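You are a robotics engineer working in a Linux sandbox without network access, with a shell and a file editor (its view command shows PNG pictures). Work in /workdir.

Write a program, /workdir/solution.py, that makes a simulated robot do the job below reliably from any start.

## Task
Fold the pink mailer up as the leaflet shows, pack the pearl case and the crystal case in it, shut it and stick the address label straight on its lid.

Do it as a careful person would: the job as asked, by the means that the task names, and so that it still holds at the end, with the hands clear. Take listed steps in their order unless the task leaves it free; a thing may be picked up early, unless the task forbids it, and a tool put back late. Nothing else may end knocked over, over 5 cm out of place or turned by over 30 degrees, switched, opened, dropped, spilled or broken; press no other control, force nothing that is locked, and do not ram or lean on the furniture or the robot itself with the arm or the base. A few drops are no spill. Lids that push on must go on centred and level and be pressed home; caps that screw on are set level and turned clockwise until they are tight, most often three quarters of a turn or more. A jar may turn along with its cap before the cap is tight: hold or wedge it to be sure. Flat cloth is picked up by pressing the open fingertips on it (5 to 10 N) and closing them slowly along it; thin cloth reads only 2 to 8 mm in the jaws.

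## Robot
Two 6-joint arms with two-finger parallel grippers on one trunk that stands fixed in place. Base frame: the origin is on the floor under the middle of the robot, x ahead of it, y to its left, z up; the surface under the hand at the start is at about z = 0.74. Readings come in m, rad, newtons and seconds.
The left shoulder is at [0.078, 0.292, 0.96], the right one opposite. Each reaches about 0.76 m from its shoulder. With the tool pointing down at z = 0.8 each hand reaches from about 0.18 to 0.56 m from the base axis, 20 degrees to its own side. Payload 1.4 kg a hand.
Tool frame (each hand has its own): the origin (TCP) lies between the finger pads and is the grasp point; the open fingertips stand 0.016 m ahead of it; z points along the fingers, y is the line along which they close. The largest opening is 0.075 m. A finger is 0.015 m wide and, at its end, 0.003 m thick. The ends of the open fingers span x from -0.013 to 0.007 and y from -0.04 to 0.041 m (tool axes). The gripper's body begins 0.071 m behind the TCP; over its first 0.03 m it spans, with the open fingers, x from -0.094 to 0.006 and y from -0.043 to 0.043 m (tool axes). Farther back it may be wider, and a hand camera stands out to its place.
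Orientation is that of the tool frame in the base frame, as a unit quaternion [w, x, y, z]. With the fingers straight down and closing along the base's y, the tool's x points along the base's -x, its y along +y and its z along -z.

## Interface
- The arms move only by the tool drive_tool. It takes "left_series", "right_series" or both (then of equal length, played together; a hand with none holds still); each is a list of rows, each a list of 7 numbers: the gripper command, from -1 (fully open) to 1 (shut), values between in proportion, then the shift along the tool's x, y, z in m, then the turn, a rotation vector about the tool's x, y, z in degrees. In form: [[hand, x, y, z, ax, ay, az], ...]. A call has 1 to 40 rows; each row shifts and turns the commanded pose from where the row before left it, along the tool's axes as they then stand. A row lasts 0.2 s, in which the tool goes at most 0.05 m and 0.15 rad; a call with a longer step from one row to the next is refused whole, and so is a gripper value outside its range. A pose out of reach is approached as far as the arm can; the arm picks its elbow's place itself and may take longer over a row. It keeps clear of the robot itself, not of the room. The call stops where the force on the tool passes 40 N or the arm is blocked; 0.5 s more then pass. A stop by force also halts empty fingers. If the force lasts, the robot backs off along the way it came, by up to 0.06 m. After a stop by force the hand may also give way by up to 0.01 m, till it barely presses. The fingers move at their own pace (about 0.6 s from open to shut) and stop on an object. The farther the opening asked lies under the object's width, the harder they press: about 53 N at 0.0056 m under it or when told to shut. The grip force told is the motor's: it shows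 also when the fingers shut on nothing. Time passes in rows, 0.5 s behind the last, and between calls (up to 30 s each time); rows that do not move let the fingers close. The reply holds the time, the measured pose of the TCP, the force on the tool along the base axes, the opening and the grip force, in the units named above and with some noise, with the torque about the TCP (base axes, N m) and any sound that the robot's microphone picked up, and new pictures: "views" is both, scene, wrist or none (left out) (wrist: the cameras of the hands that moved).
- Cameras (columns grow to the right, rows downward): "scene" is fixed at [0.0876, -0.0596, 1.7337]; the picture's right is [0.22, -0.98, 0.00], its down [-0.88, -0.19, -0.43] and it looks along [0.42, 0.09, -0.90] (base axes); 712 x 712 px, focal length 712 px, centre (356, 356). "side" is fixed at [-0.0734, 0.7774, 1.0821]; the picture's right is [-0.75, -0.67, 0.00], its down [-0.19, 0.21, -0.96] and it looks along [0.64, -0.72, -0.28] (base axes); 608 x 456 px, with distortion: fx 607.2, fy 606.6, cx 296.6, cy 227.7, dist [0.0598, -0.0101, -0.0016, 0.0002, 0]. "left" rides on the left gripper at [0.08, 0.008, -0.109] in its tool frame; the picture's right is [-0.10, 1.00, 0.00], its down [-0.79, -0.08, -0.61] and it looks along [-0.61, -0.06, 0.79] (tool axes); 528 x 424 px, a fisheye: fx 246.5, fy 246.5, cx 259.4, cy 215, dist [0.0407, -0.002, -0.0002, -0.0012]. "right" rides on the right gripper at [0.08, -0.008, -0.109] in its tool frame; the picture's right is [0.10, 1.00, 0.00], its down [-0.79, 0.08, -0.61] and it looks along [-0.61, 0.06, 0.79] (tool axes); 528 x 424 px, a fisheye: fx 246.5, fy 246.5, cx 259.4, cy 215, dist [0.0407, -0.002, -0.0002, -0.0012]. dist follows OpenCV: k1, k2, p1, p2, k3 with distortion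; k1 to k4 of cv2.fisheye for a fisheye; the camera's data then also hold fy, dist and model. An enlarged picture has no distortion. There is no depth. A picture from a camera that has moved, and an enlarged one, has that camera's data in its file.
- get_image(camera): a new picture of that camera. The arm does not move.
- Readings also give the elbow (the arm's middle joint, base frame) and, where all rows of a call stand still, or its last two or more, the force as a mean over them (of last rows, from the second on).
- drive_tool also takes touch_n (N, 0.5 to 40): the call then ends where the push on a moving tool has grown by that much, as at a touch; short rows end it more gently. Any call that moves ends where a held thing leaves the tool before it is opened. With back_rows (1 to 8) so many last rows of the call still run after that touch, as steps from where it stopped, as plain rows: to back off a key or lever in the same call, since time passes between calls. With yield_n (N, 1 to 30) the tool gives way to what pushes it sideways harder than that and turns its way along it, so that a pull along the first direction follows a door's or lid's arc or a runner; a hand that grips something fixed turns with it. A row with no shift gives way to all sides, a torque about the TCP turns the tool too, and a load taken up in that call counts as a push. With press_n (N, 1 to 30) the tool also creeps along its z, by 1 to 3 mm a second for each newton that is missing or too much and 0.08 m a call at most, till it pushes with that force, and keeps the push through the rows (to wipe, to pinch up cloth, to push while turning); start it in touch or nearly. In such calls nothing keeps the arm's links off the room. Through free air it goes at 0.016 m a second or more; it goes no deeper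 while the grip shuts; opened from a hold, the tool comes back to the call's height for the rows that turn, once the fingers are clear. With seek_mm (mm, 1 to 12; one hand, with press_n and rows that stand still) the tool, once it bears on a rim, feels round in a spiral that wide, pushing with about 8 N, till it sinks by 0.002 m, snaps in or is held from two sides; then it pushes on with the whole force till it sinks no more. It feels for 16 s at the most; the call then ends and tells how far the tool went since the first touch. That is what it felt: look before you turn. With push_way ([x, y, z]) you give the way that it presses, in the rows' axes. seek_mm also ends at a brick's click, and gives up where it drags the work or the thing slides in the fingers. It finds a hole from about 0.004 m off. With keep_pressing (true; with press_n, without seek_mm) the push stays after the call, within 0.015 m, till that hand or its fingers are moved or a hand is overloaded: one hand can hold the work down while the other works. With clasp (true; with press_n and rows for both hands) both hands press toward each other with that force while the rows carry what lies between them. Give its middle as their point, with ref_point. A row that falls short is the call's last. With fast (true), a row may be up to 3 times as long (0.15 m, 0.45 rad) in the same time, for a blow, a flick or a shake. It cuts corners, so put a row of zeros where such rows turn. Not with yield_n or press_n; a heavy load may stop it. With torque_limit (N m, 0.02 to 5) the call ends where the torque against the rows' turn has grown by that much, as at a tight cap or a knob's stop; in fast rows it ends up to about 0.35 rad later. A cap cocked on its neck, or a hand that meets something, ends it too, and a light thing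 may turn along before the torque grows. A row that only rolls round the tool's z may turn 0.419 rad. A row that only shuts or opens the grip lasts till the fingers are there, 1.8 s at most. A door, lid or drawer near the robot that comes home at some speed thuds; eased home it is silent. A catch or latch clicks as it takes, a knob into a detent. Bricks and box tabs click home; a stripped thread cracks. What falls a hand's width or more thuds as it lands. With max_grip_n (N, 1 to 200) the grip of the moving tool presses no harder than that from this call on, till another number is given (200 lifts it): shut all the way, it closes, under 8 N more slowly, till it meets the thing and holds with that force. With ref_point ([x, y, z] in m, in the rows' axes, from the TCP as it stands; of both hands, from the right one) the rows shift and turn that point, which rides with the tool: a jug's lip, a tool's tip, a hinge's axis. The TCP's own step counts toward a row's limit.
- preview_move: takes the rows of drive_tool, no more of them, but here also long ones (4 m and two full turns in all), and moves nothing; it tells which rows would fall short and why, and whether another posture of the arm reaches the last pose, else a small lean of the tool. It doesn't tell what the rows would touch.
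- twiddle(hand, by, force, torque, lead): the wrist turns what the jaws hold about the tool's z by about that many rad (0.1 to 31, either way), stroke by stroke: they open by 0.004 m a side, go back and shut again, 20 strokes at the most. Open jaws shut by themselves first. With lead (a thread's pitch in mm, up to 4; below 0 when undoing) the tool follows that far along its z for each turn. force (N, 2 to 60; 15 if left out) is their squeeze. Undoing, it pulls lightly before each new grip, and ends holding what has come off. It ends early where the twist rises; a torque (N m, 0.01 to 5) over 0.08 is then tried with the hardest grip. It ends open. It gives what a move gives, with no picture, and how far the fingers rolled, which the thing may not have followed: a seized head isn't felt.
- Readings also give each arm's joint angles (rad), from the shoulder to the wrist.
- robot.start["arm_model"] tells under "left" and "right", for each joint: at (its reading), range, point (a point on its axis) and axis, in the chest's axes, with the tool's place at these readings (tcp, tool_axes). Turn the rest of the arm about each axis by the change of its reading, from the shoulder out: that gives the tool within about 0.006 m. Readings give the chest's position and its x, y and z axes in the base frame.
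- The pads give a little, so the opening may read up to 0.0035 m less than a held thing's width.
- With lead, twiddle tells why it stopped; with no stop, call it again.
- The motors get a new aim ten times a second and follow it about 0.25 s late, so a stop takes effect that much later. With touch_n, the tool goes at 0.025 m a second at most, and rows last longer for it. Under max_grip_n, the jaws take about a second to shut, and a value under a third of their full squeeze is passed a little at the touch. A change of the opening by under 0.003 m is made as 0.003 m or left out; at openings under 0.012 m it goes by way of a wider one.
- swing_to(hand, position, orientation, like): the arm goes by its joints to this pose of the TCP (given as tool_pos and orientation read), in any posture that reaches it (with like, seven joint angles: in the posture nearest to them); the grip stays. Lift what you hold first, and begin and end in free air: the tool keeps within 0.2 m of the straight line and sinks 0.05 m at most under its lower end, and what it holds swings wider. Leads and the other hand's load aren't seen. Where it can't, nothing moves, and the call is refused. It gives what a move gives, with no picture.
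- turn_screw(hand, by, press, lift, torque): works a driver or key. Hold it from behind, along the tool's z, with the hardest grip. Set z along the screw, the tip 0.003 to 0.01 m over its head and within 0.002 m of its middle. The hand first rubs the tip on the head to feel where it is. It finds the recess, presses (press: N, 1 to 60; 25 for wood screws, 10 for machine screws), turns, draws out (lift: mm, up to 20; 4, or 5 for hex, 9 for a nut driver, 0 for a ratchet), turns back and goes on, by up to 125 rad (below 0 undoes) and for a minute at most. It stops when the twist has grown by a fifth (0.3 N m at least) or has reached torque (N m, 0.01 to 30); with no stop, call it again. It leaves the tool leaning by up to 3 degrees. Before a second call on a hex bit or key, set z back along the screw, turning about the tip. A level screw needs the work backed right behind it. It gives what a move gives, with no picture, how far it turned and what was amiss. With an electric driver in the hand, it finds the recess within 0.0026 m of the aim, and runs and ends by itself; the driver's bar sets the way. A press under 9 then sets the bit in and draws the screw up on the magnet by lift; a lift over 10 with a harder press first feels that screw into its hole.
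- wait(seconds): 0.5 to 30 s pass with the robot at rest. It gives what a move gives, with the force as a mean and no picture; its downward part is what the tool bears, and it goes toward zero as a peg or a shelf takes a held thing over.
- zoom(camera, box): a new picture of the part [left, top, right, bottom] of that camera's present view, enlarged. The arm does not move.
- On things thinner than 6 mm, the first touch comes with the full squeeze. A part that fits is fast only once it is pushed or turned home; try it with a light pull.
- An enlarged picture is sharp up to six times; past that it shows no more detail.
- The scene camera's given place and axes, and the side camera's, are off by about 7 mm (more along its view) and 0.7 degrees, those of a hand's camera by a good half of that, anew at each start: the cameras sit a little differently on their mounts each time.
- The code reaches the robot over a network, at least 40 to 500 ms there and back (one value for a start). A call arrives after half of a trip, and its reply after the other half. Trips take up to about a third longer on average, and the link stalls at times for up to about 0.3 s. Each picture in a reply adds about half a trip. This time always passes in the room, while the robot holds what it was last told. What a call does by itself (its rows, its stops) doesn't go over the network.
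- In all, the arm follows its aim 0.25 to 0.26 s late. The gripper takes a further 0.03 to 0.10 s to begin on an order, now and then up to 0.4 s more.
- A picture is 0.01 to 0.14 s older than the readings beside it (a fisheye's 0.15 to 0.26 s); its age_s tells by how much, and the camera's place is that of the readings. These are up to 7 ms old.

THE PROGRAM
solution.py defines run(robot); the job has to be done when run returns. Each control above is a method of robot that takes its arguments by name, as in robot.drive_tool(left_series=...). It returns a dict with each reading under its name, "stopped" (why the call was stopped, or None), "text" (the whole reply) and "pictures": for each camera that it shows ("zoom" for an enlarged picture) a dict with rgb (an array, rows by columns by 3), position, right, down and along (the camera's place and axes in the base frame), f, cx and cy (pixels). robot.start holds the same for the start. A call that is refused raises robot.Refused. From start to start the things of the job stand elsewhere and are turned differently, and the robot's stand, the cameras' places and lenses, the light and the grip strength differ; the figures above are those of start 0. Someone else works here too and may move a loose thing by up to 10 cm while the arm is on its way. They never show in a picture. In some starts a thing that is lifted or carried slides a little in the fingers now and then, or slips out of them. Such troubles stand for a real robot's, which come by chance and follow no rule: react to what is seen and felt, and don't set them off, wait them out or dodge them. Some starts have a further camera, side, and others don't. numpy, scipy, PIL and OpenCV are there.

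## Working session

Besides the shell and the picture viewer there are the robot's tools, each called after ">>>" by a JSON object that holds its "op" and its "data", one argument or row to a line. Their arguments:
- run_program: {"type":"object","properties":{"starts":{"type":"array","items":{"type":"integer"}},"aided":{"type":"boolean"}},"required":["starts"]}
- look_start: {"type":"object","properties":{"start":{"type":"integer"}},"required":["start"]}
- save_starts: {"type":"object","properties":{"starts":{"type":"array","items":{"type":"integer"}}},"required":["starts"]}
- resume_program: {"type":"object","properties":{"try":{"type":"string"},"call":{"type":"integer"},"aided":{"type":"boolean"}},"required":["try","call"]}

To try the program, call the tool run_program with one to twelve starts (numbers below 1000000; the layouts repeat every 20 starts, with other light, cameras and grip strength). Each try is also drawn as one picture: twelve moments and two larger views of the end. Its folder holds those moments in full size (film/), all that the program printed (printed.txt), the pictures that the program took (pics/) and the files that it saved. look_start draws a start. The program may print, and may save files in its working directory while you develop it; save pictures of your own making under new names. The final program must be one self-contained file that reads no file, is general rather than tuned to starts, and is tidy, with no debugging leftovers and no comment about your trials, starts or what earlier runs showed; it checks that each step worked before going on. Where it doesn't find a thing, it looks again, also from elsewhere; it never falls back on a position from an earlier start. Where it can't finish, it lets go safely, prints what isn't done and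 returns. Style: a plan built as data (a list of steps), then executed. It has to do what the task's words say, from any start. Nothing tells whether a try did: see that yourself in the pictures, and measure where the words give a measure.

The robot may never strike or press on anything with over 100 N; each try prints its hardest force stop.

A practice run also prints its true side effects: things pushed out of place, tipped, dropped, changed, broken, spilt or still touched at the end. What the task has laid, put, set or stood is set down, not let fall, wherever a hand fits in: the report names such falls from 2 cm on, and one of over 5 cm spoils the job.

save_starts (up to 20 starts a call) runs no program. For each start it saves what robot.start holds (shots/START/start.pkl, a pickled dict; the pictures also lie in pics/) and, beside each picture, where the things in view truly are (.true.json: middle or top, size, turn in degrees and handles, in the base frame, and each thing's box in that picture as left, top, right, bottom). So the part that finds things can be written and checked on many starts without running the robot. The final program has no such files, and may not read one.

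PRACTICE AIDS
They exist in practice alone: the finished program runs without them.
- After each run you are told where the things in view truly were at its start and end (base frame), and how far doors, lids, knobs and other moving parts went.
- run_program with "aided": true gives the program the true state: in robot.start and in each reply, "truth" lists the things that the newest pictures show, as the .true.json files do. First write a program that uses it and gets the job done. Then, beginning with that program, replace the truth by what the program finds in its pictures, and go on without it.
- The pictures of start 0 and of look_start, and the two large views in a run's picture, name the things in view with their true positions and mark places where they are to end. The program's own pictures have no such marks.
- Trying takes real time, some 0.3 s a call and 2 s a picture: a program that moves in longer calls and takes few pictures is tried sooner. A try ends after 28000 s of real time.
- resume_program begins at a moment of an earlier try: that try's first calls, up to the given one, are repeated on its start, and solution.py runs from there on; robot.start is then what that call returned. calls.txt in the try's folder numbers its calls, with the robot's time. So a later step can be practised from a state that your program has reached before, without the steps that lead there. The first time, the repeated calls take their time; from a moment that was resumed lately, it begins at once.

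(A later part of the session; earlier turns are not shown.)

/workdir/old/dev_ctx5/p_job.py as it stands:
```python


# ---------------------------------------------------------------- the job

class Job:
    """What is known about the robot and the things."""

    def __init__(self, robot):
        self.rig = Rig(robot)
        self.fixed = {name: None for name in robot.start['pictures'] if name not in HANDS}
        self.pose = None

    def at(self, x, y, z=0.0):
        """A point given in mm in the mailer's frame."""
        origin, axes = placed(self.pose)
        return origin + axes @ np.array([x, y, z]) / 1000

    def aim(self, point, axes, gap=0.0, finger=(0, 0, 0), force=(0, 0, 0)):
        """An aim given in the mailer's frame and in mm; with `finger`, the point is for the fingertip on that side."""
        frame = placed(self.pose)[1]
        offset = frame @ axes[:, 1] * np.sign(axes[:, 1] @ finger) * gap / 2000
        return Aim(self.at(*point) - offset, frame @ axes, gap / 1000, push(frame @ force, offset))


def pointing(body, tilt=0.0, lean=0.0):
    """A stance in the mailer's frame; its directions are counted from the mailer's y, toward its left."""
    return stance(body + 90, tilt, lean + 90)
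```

```bash
cd /workdir/dev; cat m_moves.py
```

```text
# ---------------------------------------------------------------- moves, as data in a thing's own frame

Move = namedtuple('Move', 'verb hand aims options')
NONE = np.zeros(3)


def aim(point, axes, gap=0.0, finger=NONE, force=NONE, rows=1):
    """An aim given in mm. With `finger`, the point is for the fingertip on that side; `force` is what it pushes with."""
    offset = axes[:, 1] * np.sign(axes[:, 1] @ finger) * gap / 2000
    return Aim(np.asarray(point) / 1000 - offset, axes, gap / 1000, push(force, offset), rows)


def pointing(body, tilt=0.0, lean=0.0):
    """A stance in the mailer's frame; its directions are counted from the mailer's y, toward its left."""
    return stance(body + 90, tilt, lean + 90)


def approach(hand, goal, by='mailer'):
    """Through free air, round whatever is in the way; from there the hand's camera checks where this thing is."""
    return Move('approach', hand, [goal], {'by': by})


def go(hand, *aims, **options):
    """Straight from aim to aim."""
    return Move('go', hand, aims, options)


def leave(hand, *aims, **options):
    """Like go; then the hand is free and returns to its lookout."""
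    return Move('leave', hand, aims, options)


def spare(hand, *aims):
    """Aims that are not gone to, but for which there has to be room."""
    return Move('spare', hand, aims, {})


def held(hand, name, width):
    """The fingers should now have a thing of this width (mm) between them."""
    return Move('held', hand, (), {'name': name, 'width': width / 1000})


def bearing(hand):
    """The hand should now bear on something where it was aimed."""
    return Move('bearing', hand, (), {})


def keep(hand):
    """This hand's hold on the card is to outlast the step and any trouble."""
    return Move('keep', hand, (), {})


def expect(fact, otherwise):
    return Move('expect', None, (), {'fact': fact, 'otherwise': otherwise})


def hold(seconds=7):
    """A crease takes its set while it is held."""
    return Move('hold', None, (), {'seconds': seconds})


def look(**bent):
    """Find the mailer anew; the keywords tell which creases should have changed, and to what."""
    return Move('look', None, (), {'bent': {name.replace('_', ' '): angle for name, angle in bent.items()}})


def sight(**bent):
    """Find how far the mailer has turned under the hands; the keywords tell how its creases stand."""
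    return look(**bent)._replace(verb='sight')


def crease(name, along):
    """A point of a flat flap's crease, the way the flap runs from there, and its length."""
    _, start, way, outline = PANELS[name]
    out = np.array([*way, 0.0])
    point = np.array([*start, 1.6]) + np.abs(np.cross(out, UP)) * along
    return point, out, ((np.array(outline) - start) @ way).max()


def if_small(deviation, most):
    """A felt deviation, or none if it is too large to be one, as when the moves are only rehearsed."""
    return deviation * (abs(deviation) < most)


def rest_angle(held):
    """Where a crease springs back to after it was held at this angle."""
    return 0.65 * (held - 12)


# ---------------------------------------------------------------- folding the tray

def flip(job, hand, name, along, body, most):
    """Lift a flat flap: one fingertip bears on the card inside the crease, the other on the flap's edge, and the hand rolls."""
    hinge, out, length = crease(name, along)
    press, squeezed = 13, 0.03

    def axes(angle):
        return turn(np.cross(out, UP), angle) @ pointing(body)

    def heel(height, force=0, rows=1):
        return aim(hinge + out * (length + 2.5) + (height - 1.6) * UP, axes(-2), length + 9.5, out, rows=rows)._replace(push=push(-force * UP))

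    def toe(angle, force, opened=0, height=0, rows=1):
        span = inset * np.cos(np.radians(angle)) + np.sqrt(length ** 2 - (inset * np.sin(np.radians(angle))) ** 2) - angle / 30
        one = aim(spot + height * UP, axes(angle), span + opened, -out, -force * UP, rows)
        return one if opened else one._replace(gap=squeezed)

    inset, spot = 4, hinge - 7 * out
    yield spare(hand, toe(most + 2, 0, 1))
    yield approach(hand, heel(60))
    yield go(hand, heel(4), rest=2, settle=True)
    yield go(hand, heel(0, rows=2), heel(0, press), rest=1)
    yield go(hand, Aim(gap=squeezed), rest=6, max_grip_n=10)
    inset += if_small(1000 * job.rig.gap(hand) - length - inset, 18)
    spot = hinge + out * (if_small((1000 * job.fingertip(hand) - hinge) @ out - (length - inset) / 2, 9) - inset)
    yield go(hand, *[toe(a, press) for a in (-1.5, 0, *np.linspace(2, most, most // 3))], rest=1)
    yield hold(5)
    yield go(hand, toe(most / 2, 0.6 * press), swing=0.08)
    yield leave(hand, toe(most / 2, 0, 10, 3, 3), toe(most / 2, 0, 10, 60), max_grip_n=200)


def sweep(job, hand, name, along, body, lean, gap, last, pin_at, pin_axes, force):
    """Get under a lifted flap and lay it over while the other hand pins the base: with the shut fingers, or with one finger's pad."""
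    hinge, out, length = crease(name, along)
    axes, steep, thick = turn(np.cross(out, UP), -lean) @ pointing(body), (90 if gap else 101) - lean, 0.8 if gap else 2.5
    first, rest, helper = np.clip(job.angles[name], 6, 90), rest_angle(last), OTHER[hand]

    def way(angle):
        return out * np.cos(np.radians(angle)) + UP * np.sin(np.radians(angle))

    def at(angle, off=0, force=0, height=0, rows=1):
        edge, face = hinge - PIVOT * UP + length * way(angle), max(angle, steep)
        depth = np.interp(angle, [35, 70], [min(length * way(first)[2] - gap / 25, 12), 12])
        return aim(edge - depth * way(face) - (thick + off) * way(face + 90) + height * UP, axes, gap, out, force * way(face + 90), rows)

    def pin(height, force=0, rows=1):
        return aim((*pin_at, height), pin_axes, force=-force * UP, rows=rows)

    yield approach(hand, at(first, 6, 0, 50))
    yield approach(helper, pin(85))
    yield go(helper, pin(6), pin(1.6, rows=2), pin(1.6, 14), rest=1)
    yield go(hand, at(first, 6), rest=1)
    yield go(hand, at(first, 0, force, rows=3), *[at(a, 0, force) for a in (*np.arange(first + 5, last, 5), last)], rest=2)
    yield hold()
    yield go(hand, *[at(a, 2) for a in np.linspace(last, rest - 5, 7)], at(rest - 5, 8), at(rest - 5, 10, 0, 55), rest=1)
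    yield leave(helper, pin(1.6), pin(90))
    yield leave(hand)


def front_grip(hand, gap, height=0, force=0, rows=1):
    """An aim on the raised front wall, near this hand's end of it."""
    side = SIDE[hand]
    point = on_panel('front', (side * 42, -76.6 - height, PIVOT), {'front': 90})
    return aim(point, pointing(side * 90, 32, -side * 90), gap, force=-force * UP, rows=rows)


def take_front(hand):
    yield approach(hand, front_grip(hand, 32, 55))
    yield go(hand, front_grip(hand, 32), rest=1)
    yield go(hand, front_grip(hand, 0), rest=2, max_grip_n=30)
    yield go(hand, front_grip(hand, 0, force=4))


def steady_front(job):
    """Have the left hand hold the front wall, for the lid's weight tips the blank while the back wall is half up."""
    if job.kept != 'left':
        yield from take_front('left')
        yield keep('left')
        yield look()


def release_front(hand):
    yield leave(hand, Aim(push=FREE), Aim(gap=0.024, rows=3), front_grip(hand, 24, 70))


def round_corner(hand, corner, inward, angle, off=0, force=0, rise=0, rows=1):
    """An aim that leads a flap round its upright crease at `corner` with one finger, the other one behind its wall."""
    side, c, s = SIDE[hand], np.cos(np.radians(angle)), np.sin(np.radians(angle))
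    normal = -side * s * X + c * inward
    point = corner + side * (30 * c + 6) * X + (30 * s - 4 * np.clip(3 * c, 0, 1)) * inward + rise * UP - (1 + off) * normal
    gap = min(60, (point - corner) @ inward + 1.3 + np.interp(angle, [90, 135], [14, 0])) if angle > 60 else 45
    return aim(point, pointing(side * 90, 38, -side * 90), gap, inward, force * normal, rows)


def fold_front_ear(job, hand):
    def at(*how, **more):
        return round_corner(hand, np.array([SIDE[hand] * 89.4, -54, 23]), Y, *how, **more)

    yield from take_front(OTHER[hand])
    yield approach(hand, at(0, 18, rise=55))
    yield go(hand, at(0, 18), rest=1)
    yield go(hand, *[at(a, 0, np.interp(a, [0, 110, 135], [0.4, 1, 0])) for a in range(0, 136, 9)], rest=1)
    yield go(hand, at(150, rows=2), at(163, rows=2)._replace(gap=0.012), rest=2)
    yield hold()
    yield go(hand, *[at(a, 1, rows=2) for a in (150, 130, 110, 95)], at(92, 6), at(92, 6, rise=50), rest=1)
    yield from release_front(OTHER[hand])
    yield leave(hand)


def ear_grip(wall, lean, gap, force=0, height=0, out=0, rows=1):
    """An aim on the right back ear, by which the right hand turns the back wall; `out` swings the ear outward."""
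    point = on_panel('right back ear', (110.4, 78, PIVOT), {'back': wall, 'right back ear': 90 - out})
    return aim(point + height * UP, turn(UP, out) @ pointing(0, lean, 180), gap, force=-force * UP, rows=rows)


def turn_back(first, last):
    yield approach('right', ear_grip(first, -8, 26, height=50))
    yield go('right', ear_grip(first, -8, 26), rest=1, settle=True)
    yield go('right', ear_grip(first, -8, 0), rest=3, max_grip_n=200)
    yield go('right', *[ear_grip(a, a - first - 8, 0, 3) for a in np.linspace(first, last, 13)], rest=2)


def lift_back(job):
    """The first part of the back wall's way, which is more than the wrist can turn at once."""
    first = job.angles['back']
    yield from steady_front(job)
    yield from turn_back(first, 66)
    yield hold()
    yield go('right', *[ear_grip(a, a - first - 8, 0, 1) for a in np.linspace(66, 35, 5)], rest=1)
    yield leave('right', ear_grip(35, 27 - first, 20, rows=3), ear_grip(35, 27 - first, 20, height=60))


def roll_side(job, hand, easing=lambda count: ()):
    """Raise a side wall, roll its inner wall over the ears and press the tabs home; `easing` gives the other hand's moves before each press."""
    side = SIDE[hand]

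    def under(outer, top, inner, along, off):
        angles = np.radians(np.cumsum([outer, top, inner]))
        ways = np.c_[np.cos(angles), np.sin(angles)]
        return (92, PIVOT) + np.array([54.6, 5.8, along]) @ ways + off * ways[2, ::-1] * (1, -1)

    def rolling(point, tilt, gap):
        axes = turn(Y, side * tilt) @ pointing(0, np.interp(tilt, [45, 62], [32, 20]), 180)
        return aim((side * point[0], 0, point[1]), axes, gap, -side * X)

    def pressing(spin, lean, tilt, gap, x, y, z, force=0):
        axes = turn(UP, skew) @ turn(Y, side * tilt) @ pointing(side * spin, lean, 180)
        return aim((side * x + slid, y, z), axes, gap, side * X + Y, -force * UP)

    def roll(*stations, rest=1, **options):
        return go(hand, *[rolling(*s) for s in stations], step=0.007, swing=0.07, rest=rest, **options)

    def press(*stations, rest=1):
        return go(hand, *[pressing(*s) for s in stations], step=0.005, swing=0.06, rest=rest)

    yield approach(hand, rolling((212, 70), 45, 0))
    yield roll(((210, 7), 45, 0))
    yield roll(((196, 8), 45, 0), ((192, 22), 45, 0), ((185, 36), 45, 0), (under(22, 11, 31, 40, 2), 45, 20),
               (under(37, 17, 36, 38, 2), 45, 50), (under(55, 30, 40, 36, 1), 45, 50), ((76, 77), 45, 52))
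    yield roll(((66, 62), 45, 44))
    yield roll(((64, 46), 36, 38), ((64, 38), 28, 34))
    yield roll(((70, 30), 14, 24))
    yield roll(((78, 28), 4, 15))
    yield roll(((85, 26), 0, 7), rest=3, max_grip_n=12)
    yield hold()
    slid, skew = if_small(1000 * job.fingertip(hand)[0] - side * 88, 9), 0
    yield press((0, 32, 0, 14, 92.8, 0, 26), (0, 32, 0, 14, 92.8, 0, 42))
    yield press((20, 32, 3, 20, 95, 6, 46), (40, 30, 8, 30, 96, 14, 51))
    yield press((55, 28, 14, 40, 94.5, 23, 55), (70, 28, 22, 48, 93, 31, 57))
    for count, (spin, bear) in enumerate(((84, 4), (87, 3), (81, 4), (89, 3))):
        # the far fingertip climbs the wall's top, the near one swings the tabs out over their slots
        yield press((79, 28, 30, 50, 92.5, 37, 58.5, 0.5), (84, 28, 30, 50, 87.5, 38, 59.5, 1), (84, 28, 30, 50, 87.5, 38, 59.5, 4))
        yield from easing(count)
        yield sight(**{f'{hand} outer': 89, f'{hand} top': 55, f'{hand} inner': 95})
        skew = job.skew
        yield press((80, 27, 14, 54, 88.5, 39, 59, bear), (78, 27, 3, 58, 89, 39, 59, bear), rest=2)
        yield press((spin - 4, 27, -4, 58, 89, 39, 59, bear), (spin, 27, -7, 58, 89, 39, 59, bear), rest=2)
        for force in (10, 15, 20):
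            yield press((spin, 27, -7, 58, 89, 39, 58, force), rest=2)
            if latched(job, hand):
                yield press((spin, 27, -7, 58, 89, 39, 59, 2), (77, 27, -4, 58, 88, 39, 58))
                return (yield leave(hand, pressing(74, 27, 0, 58, 85, 36, 100), step=0.005))
        yield press((spin, 27, -7, 58, 89, 39, 59, 4), (80, 27, 14, 54, 88.5, 39, 59, 4))
    yield leave(hand, pressing(80, 27, 14, 54, 85, 36, 100), step=0.005)
    yield look(**{f'{hand} outer': 51, f'{hand} top': 40, f'{hand} inner': 72})
    yield expect(latched(job, hand), f'the {hand} wall has not clicked home')


def latched(job, hand):
    """Whether a side wall's two tabs have been heard to click home."""
    return job.rig.clicks >= 2 + 2 * HANDS.index(hand)


def lock_left(job):
    """Stand the back wall up and keep it there till the left side wall has caught its ear."""
    def easing(count):      # the tabs do not go home while the back wall leans in
        yield go('right', ear_grip(88 - count, lean, 0, 2, out=27), rest=1)

    if job.kept == 'right':
        lean = np.degrees(np.arccos(-job.busy['right'].axes[2, 2]))
    else:
        first = np.clip(job.angles['back'], 25, 83)
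        lean = 83 - first
        yield from steady_front(job)
        yield from turn_back(first, 91)
        yield go('right', ear_grip(91, lean, 0, 6))
        yield keep('right')
        yield from release_front('left')
    yield go('right', ear_grip(91, lean, 0, 6, out=14), ear_grip(91, lean, 0, 6, out=27), rest=1)
    yield look(back=91, right_back_ear=63)
    if not latched(job, 'left'):
        yield from roll_side(job, 'left', easing)
    yield go('right', *[ear_grip(91, lean, 0, 3, out=a) for a in (18, 9, 0, -8)], rest=1)
    last = ear_grip(91, lean, 16, out=-8, rows=3)
    yield leave('right', last, Aim(last.tip - 0.02 * last.axes[:, 2] + 0.065 * UP))


def lock_right(job):
    def pin(height, force=0, rows=1):
        return aim((-74.7, 0, 58.1 + height), turn(Y, -62) @ pointing(-90), 40, force=-force * UP, rows=rows)

    def ears(x, height):
        return aim((x, 0, height), pointing(90, 38, -90), 44)

    yield approach('left', pin(35))
    yield go('left', pin(4), pin(-2, rows=2), pin(0, 10), rest=1)
    yield bearing('left')
    if job.angles['right outer'] < 20:      # an ear that stands out would stop the wall
        yield approach('right', ears(116, 70))
        yield go('right', ears(116, 22), ears(100, 22), ears(86, 22), rest=2)
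        yield leave('right', ears(108, 22), ears(116, 70))
    yield from roll_side(job, 'right')
    yield leave('left', pin(0), pin(80))


# ---------------------------------------------------------------- folding the lid and shutting it

def fold_wing(job, hand, tight=23):
    side, helper = SIDE[hand], OTHER[hand]
    axes = pointing(-side * 90, 38, side * 90)

    def lid(gap, back, rows=1):
        return aim(np.array([-side * 45, 53.4, 128]) - back * axes[:, 2], axes, gap, rows=rows)

    def at(*how, **more):
        return round_corner(hand, np.array([side * 82.4, 53.4, 122]), -Y, *how, **more)

    yield approach(helper, lid(36, 105))
    yield go(helper, lid(36, 0), rest=1, settle=True)
    yield go(helper, lid(0, 0), rest=2, max_grip_n=30)
    yield approach(hand, at(0, 10, rise=50))
    yield go(hand, at(0, 10), rest=1)
    yield go(hand, *[at(a, 0, np.interp(a, [0, 110, 135], [0.3, 1.5, 0])) for a in range(0, 136, 9)], rest=1)
    yield go(hand, aim((side * 40, 54.2, 122), at(0).axes, tight, Y, rows=4), rest=2)
    yield hold()
    yield leave(hand, *[at(a, 1, rows=2) for a in (135, 120, 105, 92, 82)], at(78, 6), at(78, 6, rise=45))
    yield leave(helper, lid(30, 0, 3), lid(30, 105))


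def on_ridge(height, force=0, rows=1):
    """An aim for the left hand's upper fingertip on the locked left wall, where it pins the tray."""
    return aim((-88.5 - 0.7 * max(height - 5, 0), 0, 57 + height), turn(Y, -35) @ pointing(0), 12, X, -force * UP, rows)


def pin_ridge():
    yield approach('left', on_ridge(43))
    yield go('left', on_ridge(5), rest=1, settle=True)
    yield go('left', on_ridge(-3.5, rows=3), on_ridge(-2, 5, 2), on_ridge(0, 18), rest=1)
    yield bearing('left')


def unpin_ridge():
    yield leave('left', on_ridge(0), on_ridge(63))


def fold_tuck(job):
    """Pinch the tuck flap down to its crease and turn it while the lid leans back."""
    def at(lid, tuck, gap, along=9, aside=0, rows=1):
        point = on_panel('tuck', (25 + aside, 207.3 + along, PIVOT), {'back': 89.4, 'lid': lid, 'tuck': tuck})
        return aim(point, turn(X, lid + tuck) @ pointing(90, 20, -90), gap, rows=rows)

    lid, tuck = job.angles['lid'], job.angles['tuck']
    yield from pin_ridge()
    yield approach('right', at(lid, tuck, 36, 20, 95))
    yield go('right', at(lid, tuck, 36, 20), at(lid, tuck, 36), rest=1, settle=True)
    yield go('right', at(lid, tuck, 0), rest=2, max_grip_n=40)
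    yield go('right', *[at(*stage) for stage in np.linspace((lid, tuck, 0, 9), (-30, 106, 0, 5), 18)], rest=1)
    yield hold()
    yield leave('right', *[at(*stage) for stage in np.linspace((-30, 106, 0, 5), (-9, 58, 0, 5), 6)],
                at(-9, 58, 24, 5, rows=3), at(-9, 58, 24, 40, 20), at(-9, 58, 24, 45, 100))
    yield from unpin_ridge()


def shut(job):
    """Bring the lid down with the far fingertip while the near one curls the tuck flap in behind the front wall."""
    def on(panel, along, lid, tuck=0):
        return on_panel(panel, (25, PANELS[panel][1][1] + along, 0), {'back': 91, 'lid': lid, 'tuck': tuck})

    def spanning(lid, along, near, force=NONE, rows=1):
        far = on('lid', along, lid)
        span = far - near
        load = 110 * np.radians(0.5 * lid + 10) * (lid > 0) / along * turn(X, lid) @ -Y
        axes = turn(X, np.degrees(np.arctan2(span[2], span[1]))) @ pointing(90, 10, -90)
        return aim((far + near) / 2 + UP, axes, min(np.linalg.norm(span), 75), rows=rows)._replace(
            push=push(load, span / 2000) + push(force, -span / 2000))

    def both(lid, tuck, along, out):
        return spanning(lid, along, on('tuck', out, lid, tuck), 87 * np.radians(max(tuck - 62, 0)) / out * turn(X, lid + tuck) @ -Y)

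    def one(lid, along, lean=0, gap=75, rows=1):
        return spanning(lid, along, on('lid', along, lid) - gap * (turn(X, lean) @ Y), rows=rows)

    def slowly(*aims, step=0.004):
        return go('right', *aims, step=step, rest=2)

    begin, end = one(np.clip(job.angles['lid'], -15, 0) - 21, 88), one(90, 80)
    yield from pin_ridge()
    yield approach('right', begin._replace(tip=begin.tip + (0.11, 0, 0.035)))
    yield slowly(begin._replace(tip=begin.tip + 0.035 * UP), begin, step=0.03)
    yield slowly(*[one(a, np.interp(a, [-15, 45], [80, 72]), np.interp(a, [0, 45], [0, -18])) for a in range(-15, 46, 5)], step=0.01)
    yield slowly(one(45, 72, -18, 54, 3), both(45, 62, 70, 35), step=0.006)
    yield slowly(*[both(*stage) for stage in np.linspace((45, 62, 70, 35), (47, 120, 67, 33), 11)[1:]], step=0.006)
    yield slowly(both(60, 117, 67, 31))
    yield slowly(both(66, 115, 67, 30))
    yield slowly(both(75, 112, 67, 28))
    yield slowly(one(76, 68, 25, 36), one(76, 68, 8, 36))
    yield slowly(one(77, 70, 5, 50), one(78, 76, 3, 72))
    yield slowly(one(85, 80), end)
    for force in (3, 6):
        yield slowly(end._replace(push=push(-force * UP, 0.0375 * Y)))
    yield leave('right', end._replace(push=FREE), Aim(end.tip + 0.07 * UP), step=0.01)
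    yield from unpin_ridge()
```

```bash
cd /workdir/dev; sed -n 1,330p p_job.py
```

```text
# ---------------------------------------------------------------- carrying moves out

TRAY_FLOOR = (0.16, 0.1, 0.02)     # where a case is clear of the wings and the tuck flap
APART = 0.02        # the two wrists have to keep this far apart, m
AMPLE = 0.014       # more room than this is no better, m
STATIONS = np.array([(x, y, yaw) for x in np.arange(0.27, 0.45, 0.01) for y in np.arange(-0.14, 0.15, 0.02)
                     for yaw in range(-138, -47, 6)])
SPOTS = np.array([(x, y, 0) for x in np.arange(0.25, 0.66, 0.025) for y in np.arange(-0.55, 0.56, 0.025)])
AROUND = np.mgrid[-0.27:0.271:0.005, -0.27:0.271:0.005].reshape(2, -1).T
BEARINGS = [(0, 0, 0), (60, 0, 0), (-70, 0, 0), (0, 20, 180), (0, 15, 90), (-70, 15, 0)]    # body, tilt and lean of a left hand that slides things
FOLLOWING = 0.62    # the share of the fingertips' way that a thing under them follows
POSTS = [(0.35, 0.25, 0), (0.30, 0.42, 70), (0.42, 0.19, 0), (0.30, 0.17, -50)]    # where the left hand looks round from: x, y, body
DETOURS = list(product((0, -0.07, -0.15, 0.06), (0, 0.08, 0.16), (0, 0.05, 0.11)))


def rehearse(moves, before=()):
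    """The poses that moves lead each hand through, and those that the two hands have at once: [{hand: (tips, axes, gaps)}]."""
    def unlike(a, b):
        return np.linalg.norm(a.tip - b.tip) + 0.1 * np.linalg.norm(a.axes - b.axes) + abs(a.gap - b.gap)

    now, kept = dict(before), {}
    for verb, hand, aims, _ in moves:
        for i, one in enumerate(aims, 1):
            now[hand] = completed(one, now.get(hand, one))
            for hands, least in (((hand,), 0.002 if i == len(aims) else 0.01), (HANDS, 0.025)):
                if now.keys() >= set(hands) and all(sum(unlike(now[h], old[h]) for h in hands) > least for old in kept.setdefault(hands, [])):
                    kept[hands].append(dict(now))
        if verb in ('leave', 'spare'):
            now.pop(hand, None)
    return [{h: [np.array([old[h][i] for old in frames]) for i in range(3)] for h in hands} for hands, frames in kept.items()]


def differing(a, b):
    """About how far (m) the mailer's rim moves between two poses."""
    return np.linalg.norm((a - b)[..., :2], axis=-1) + 0.002 * np.abs(wrap((a - b)[..., 2]))


def moved(one, pose):
    """An aim of a thing's own frame in the base frame."""
    origin, axes = placed(pose)
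    changes = {'tip': lambda v: origin + axes @ v, 'axes': lambda v: axes @ v, 'push': lambda v: np.r_[axes @ v[:3], axes @ v[3:]]}
    return one._replace(**{key: change(getattr(one, key)) for key, change in changes.items() if getattr(one, key) is not None})


class Job:
    """What is known about the things, and the means to move among them."""

    def __init__(self, robot):
        self.rig = Rig(robot)
        self.poses = {}
        self.angles = dict.fromkeys(list(PANELS)[1:], 0.0)
        self.packed = set()
        self.room = None
        self.busy = {}      # the hands that touch something, with their last aims in that thing's frame
        self.kept = None    # the one of them that must not let go
        self.carried = {}   # what each hand carries
        self.pinch = None
        self.skew = 0.0     # how far the mailer has turned since it was last found, degrees
        self.working = []   # the creases that the present step bends

    def fingertip(self, hand):
        """Where a hand is in the mailer's frame."""
        origin, axes = placed(self.poses['mailer'])
        return axes.T @ (self.rig.where(hand)[0] - origin)

    def blocks(self, but=None):
        """The cases that lie on the table."""
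        return {name: Block(self.poses[name], size) for name, size in CASES.items()
                if name not in (but, *self.packed, *self.carried.values())}

    def state(self):
        return np.r_[self.poses['mailer'], [self.angles[name] for name in CREASES]]

    def card(self):
        return cKDTree(in_room(self.poses['mailer'], card_points(self.angles)))

    def lookout(self, hand):
        return Aim(np.array([0.36 - SIGN[hand] * 0.04, np.clip(self.poses['mailer'][1], -0.1, 0.1) + SIGN[hand] * 0.25, 0.93]),
                   stance(0, 6, 180), 0.0 if hand in self.carried else OPENING)

    def leeway(self, hand, tips, axes, gaps, blocks=(), card=None):
        """By how much (m) each of these poses of a hand is within reach and clear of everything."""
        arm = self.rig.arms[hand]
        postures = arm.read_at(tips, axes)
        balls = hull(tips, axes, gaps)
        clear = np.fmin(self.room.clearance(balls), from_blocks(BEAM[:1], hull(*arm.pose(postures), gaps))) - 0.005
        clear = np.minimum(clear, from_blocks(blocks, balls))
        if card:
            clear = np.minimum(clear, card.query(balls, distance_upper_bound=0.08)[0])
        ends = balls[..., FINGERTIPS, :]
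        footing = np.where(ends[..., 2] < TABLE + 0.008, on_map(self.room.top, ends) - 0.006, 1.0)
        barred = [np.linalg.norm(tips - bad.tip, axis=-1) + 0.06 * np.linalg.norm(axes - bad.axes, axis=(-2, -1)) - 0.02 for bad in self.rig.barred[hand]]
        return np.min([(clear - BALLS).min(-1), footing.min(-1), 0.25 * (arm.margin(postures) - 0.04), *barred], 0)

    def slack(self, rehearsal, poses, blocks=(), card=None):
        """The least leeway of rehearsed moves, for each pose of the thing that they are meant for."""
        least = np.full(len(poses), 1.0)
        for part in sorted(rehearsal, key=len):
            hopeful = least > -0.01
            turns = placed(poses[hopeful])[1][:, None]
            there = {hand: (in_room(poses[hopeful], tips), turns @ axes, gaps) for hand, (tips, axes, gaps) in part.items()}
            room = AMPLE + 4 * (apart(self.rig.arms, there) - APART) if len(part) == 2 else self.leeway(*part, *next(iter(there.values())), blocks, card)
            least[hopeful] = np.minimum(least[hopeful], room.min(1, initial=1.0))
        return least

    def perform(self, moves, thing='mailer'):
        for verb, hand, aims, options in (move for move in moves if move.verb != 'spare'):
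            for one in aims:
                self.busy[hand] = completed(one, self.busy.get(hand, one))
            arguments = [hand, [moved(one, self.poses[thing]) for one in aims]] if hand else []
            getattr(self, verb)(*arguments, **options)

    def swing(self, hand, goal, rest=0):
        """Take the freest of many ways to the goal."""
        rig, card, blocks, other = self.rig, self.card(), self.blocks().values(), self.rig.aim[OTHER[hand]]
        rig.correct(hand, -rig.arms[hand].shift)
        tips, axes = rig.arms[hand].arc(rig.aim[hand][:2], goal[:2], 0.04)
        if np.isnan(tips).any():
            rig.bar(hand, goal)
        bump = np.sin(np.linspace(0, np.pi, len(tips) + 1)[1:, None])
        ways = np.array([tips + np.minimum(steep * bump, 1) * detour * [1, SIGN[hand], 1] for steep in (2, 1) for detour in DETOURS])
        turns = np.broadcast_to(axes, ways.shape + (3,))
        room = np.minimum(self.leeway(hand, ways, turns, goal.gap, blocks, card),
                          apart(rig.arms, {hand: (ways, turns, goal.gap), OTHER[hand]: other[:3]}) - APART)
        if hand in self.carried:
            room = np.minimum(room, card.query(ways, distance_upper_bound=0.08)[0] - 0.04)
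        strain = np.clip(0.02 - rig.arms[hand].margin(rig.arms[hand].read_at(ways, turns)), 0, None)
        best = np.argmin((np.clip(AMPLE - room, 0, None) ** 2 + 10 * strain).sum(1) + 2e-4 * np.abs(ways - tips).max(1).sum(1))
        log_way(hand, room[best], best)
        way = [Aim(tip, turned, goal.gap, FREE) for tip, turned in zip(ways[best], axes)]
        rig.travel({hand: way[(len(way) - 1) % 2::2]}, rest=rest, carrying=hand in self.carried)

    def withdraw(self, hand):
        if hand not in self.busy and np.linalg.norm(self.rig.aim[hand].tip - self.lookout(hand).tip) > 0.05:
            self.swing(hand, self.lookout(hand), rest=2)

    def approach(self, hand, aims, by):
        self.withdraw(OTHER[hand])
        self.swing(hand, aims[0], rest=2)
        if by:
            self.glance(hand, by)

    def play(self, ways, **options):
        stop = self.rig.play(ways, carrying=bool(self.carried.keys() & ways.keys()), **options)
        if stop:
            raise Trouble(f'a hand was stopped: {stop}')

    def go(self, hand, aims, settle=False, **options):
        self.play({hand: aims}, **options)
        if settle:
            self.rig.settle(hand)

    def leave(self, hand, aims, **options):
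        self.carried.pop(hand, None)
        if aims:
            self.go(hand, aims, **options)
        self.busy.pop(hand, None)
        self.kept = None if self.kept == hand else self.kept
        self.swing(hand, self.lookout(hand), rest=2)

    def expect(self, fact, otherwise):
        if not fact:
            raise Trouble(otherwise)

    def bearing(self, hand, _):
        self.expect(np.linalg.norm(self.rig.where(hand)[0] - self.rig.aim[hand].tip) < 0.014, f'the {hand} hand has missed its hold')

    def keep(self, hand, _):
        self.expect(self.holds(hand, CARD), 'the card is not in the fingers')
        self.kept = hand

    def hold(self, seconds):
        self.rig.call('wait', seconds=seconds)

    def holds(self, hand, width):
        return -np.interp(width, [0.002, 0.04], [0.001, 0.007]) < self.rig.gap(hand) - width < 0.003

    def held(self, hand, _, name, width):
        self.expect(self.holds(hand, width), f'the {name} is not in the fingers')
        self.carried[hand] = name

    def recover(self):
        """Let go of whatever the hands touch, but not of the label, and draw them back."""
        if self.kept and not self.holds(self.kept, CARD):
            self.kept = None
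        for hand in sorted(self.busy.keys() - {self.kept}, key=self.rig.gap, reverse=True):
            now = self.rig.aim[hand]
            gap = 0.0 if self.carried.get(hand) == 'label' else min(max(self.rig.gap(hand), now.gap) + 0.012, OPENING)
            ways = now.tip + np.array([(0.045, 0.035), (0.045, 0), (0, 0.035), (0.015, 0)]) @ [UP, -now.axes[:, 2]]
            clear = ways[np.argmax(np.minimum(self.leeway(hand, ways, np.array([now.axes] * 4), gap), 0.005))]
            self.rig.play({hand: [Aim(push=FREE), Aim(gap=gap, rows=3), Aim(clear)]}, step=0.015, max_grip_n=200 if gap else 30)
            if gap:
                self.carried.pop(hand, None)
            del self.busy[hand]
            self.withdraw(hand)

    # ------------------------------------------------------------ looking

    def glance(self, hand, name):
        """Check from close by that a thing is still in its place, and learn how far the hand is off there."""
        view, pose, tip = self.rig.see(hand), self.poses[name], self.rig.aim[hand].tip
        if name == 'mailer':
            edges, kind = card_edges([view], self.state()), OF_CARD
        elif name == 'label':
            edges, kind = label_edges([view], pose, FEEDER[2]), OF_LABEL
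        else:
            edges, kind = case_edges([view], name, pose, self.state()), OF_BLOCK
        shift, share = seeming_shift(view, edges[0], kind, tip)
        log_glance(self, hand, name, view, shift, share)
        if share < 0.35 or np.linalg.norm(shift) > (0.015 if share > 0.6 else 0.008):
            raise Trouble(f'the {name} is not where it was')
        self.rig.correct(hand, -shift)

    def sight(self, bent):
        pose, angles = self.poses['mailer'], self.angles | bent
        found, _, share = find_card(self.close_views(), pose, angles, bent)
        log_sight(self, found, share)
        self.skew = if_small(wrap(found[2] - pose[2]), 10) * (share > 0.45)

    def close_views(self):
        """What the free hands' cameras and the fixed ones show of the mailer."""
        free = [hand for hand in HANDS if hand not in self.busy]
        for hand in free:
            self.withdraw(hand)
        points = in_room(self.poses['mailer'], card_points(self.angles, True))
        return [view for view in [self.rig.see(hand) for hand in free] + [self.rig.see(name, points, 20) for name in self.rig.fixed] if view]

    def look_round(self):
        """More and more views of the whole table, from one post after another."""
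        free, views = [hand for hand in HANDS if hand not in self.busy], []
        for x, y, body in POSTS:
            posts = {hand: self.lookout(hand)._replace(tip=np.array([x, SIGN[hand] * y, 0.98]), axes=stance(SIGN[hand] * body, 10, 180)) for hand in free}
            self.rig.travel({hand: self.rig.direct(hand, post) for hand, post in posts.items()}, rest=2)
            views += [self.rig.see(name) for name in (*free, *self.rig.fixed)]
            yield views

    def look(self, bent=None):
        """Find the mailer anew; `bent` tells which creases should have changed, and to what."""
        bent, before, pose = bent or {}, dict(self.angles), self.poses['mailer']
        raised = [name for name in CREASES if name in bent or abs(before[name]) > 4]
        self.angles.update(bent)
        for views in chain([self.close_views()], self.look_round()):
            fits = [find_card(views[-6:], pose, self.angles, bent)]
            if any(abs(before[name] - angle) > 20 for name, angle in bent.items()):
                fits += [fit for fit in [find_card(views[-6:], pose, before, bent)] if fit[2] > fits[0][2] + 0.05]
            if fits[-1][2] < 0.68:
                fits += [find_card(views[-6:], start, before, raised) for start in (pose, pink_middle(views, pose, before))]
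            found, angles, share = max(fits, key=lambda fit: fit[2])
            log_look(self, views[-6:], bent, found, angles, share)
            if share > 0.58:
                self.poses['mailer'], self.angles = found, angles
                return views
        raise Trouble('the mailer is not to be seen')

    def locate(self, *names, least=1):
        """Find cases or the label anew, from at least so many posts."""
        missing = set(names)
        for count, views in enumerate(self.look_round(), 1):
            for name in sorted(missing) if count >= least else ():
                pose, share = find_label(views) if name == 'label' else find_case(views, name, self.state())
                log_locate(self, views, name, pose, share)
                if share > (0.7 if count < len(POSTS) else 0.5):
                    self.poses[name] = pose
                    missing.remove(name)
            if not missing:
                return views
        raise Trouble(f'the {missing.pop()} is not to be seen')

    # ------------------------------------------------------------ making room for a step

    def lying(self, poses, blocks=()):
        """By how much the mailer, folded as it is, would keep clear of things and on the table at these poses."""
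        points = np.vstack([card_points(self.angles, True), card_points(self.angles)])
        points = in_room(poses, points[np.unique((points / 0.015).round(), axis=0, return_index=True)[1]])
        base = in_room(poses, card_points({}, True)[:4])
        clear = np.minimum(self.room.clearance(points), from_blocks(blocks, points))
        return np.minimum(clear.min(-1) - 0.002, on_map(self.room.top, base).min(-1) + 0.015)

    def rating(self, aims, poses, blocks=()):
        rating = self.lying(poses, blocks)
        fit = rating > min(-0.005, np.median(rating))
        if fit.any():
            rating[fit] = np.minimum(rating[fit], self.slack(aims, poses[fit], blocks))
        return np.where(fit, np.minimum(rating, AMPLE), -1.0)

    def route(self, goal):
        """Poses that lead the mailer to the goal, bulging as far as it takes to pass things by."""
        start, middle = self.poses['mailer'], np.array([[0, 0.043, 0]])
        spin = wrap(goal[2] - start[2])
        ends = in_room(np.array([start, goal]), middle)[:, 0]
        t = np.linspace(0, 1, int(max(abs(spin) / 5, np.linalg.norm(ends[1] - ends[0]) / 0.012)) + 3)[:, None]
        turned = start * UP + t * spin * UP
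        straight = turned + ends[0] + t * (ends[1] - ends[0]) - in_room(turned, middle)[:, 0]
        bulges = np.array([(x, y, 0) for x in np.arange(-0.08, 0.09, 0.02) for y in np.arange(-0.08, 0.09, 0.02)])
        routes = straight + np.sin(np.pi * t) * bulges[:, None]
        cost = (np.clip(0.018 - self.lying(routes), 0, None) ** 2).mean(1) + 2e-4 * np.linalg.norm(bulges, axis=1)
        return routes[cost.argmin()]

    def make_room(self, moves):
        """Shift the mailer, and any case that is in the way, till the moves can be made."""
        aims, stations = rehearse(moves, self.busy), STATIONS
        for _ in range(16):
            here, blocks = self.poses['mailer'], self.blocks()
            if self.rating(aims, here[None], blocks.values())[0] >= 0:
                return
            poses = np.vstack([stations, here])
            far = np.abs(np.c_[poses[:, :2] - here[:2], poses[:, 1], wrap(poses[:, 2] + 90)]) @ [0.02, 0.02, 0.03, 0.0002]
            rating = self.rating(aims, poses, blocks.values())
            if not self.busy and (rating - far).max() < 0.75 * AMPLE - far.min():
                rating = np.maximum(rating, self.rating(aims, poses) - 0.25 * AMPLE)
            goal = poses[np.argmax(rating - far)]
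            log('  room', here.round(3), '->', goal.round(3), f'rating {rating[np.argmax(rating - far)] * 1000:.0f}')
            if self.rating(aims, goal[None])[0] < 0:
                break
            route = self.route(goal)
            swept = np.vstack([in_room(route, card_points(self.angles)).reshape(-1, 3)] + [
                hull(in_room(goal, tips), placed(goal)[1] @ axes, gaps).reshape(-1, 3) for part in aims for tips, axes, gaps in part.values()])
            crowding = [name for name, block in blocks.items() if from_blocks([block], swept).min() < 0.012]
            if crowding and not self.busy:
                self.stow(crowding, swept)
                self.look()
                continue
            self.shift(route)
            self.look()
            if differing(self.poses['mailer'], here) < 0.004:
                stations = stations[differing(stations, goal) > 0.025]
        raise Trouble('there is no room to work on the mailer')
```

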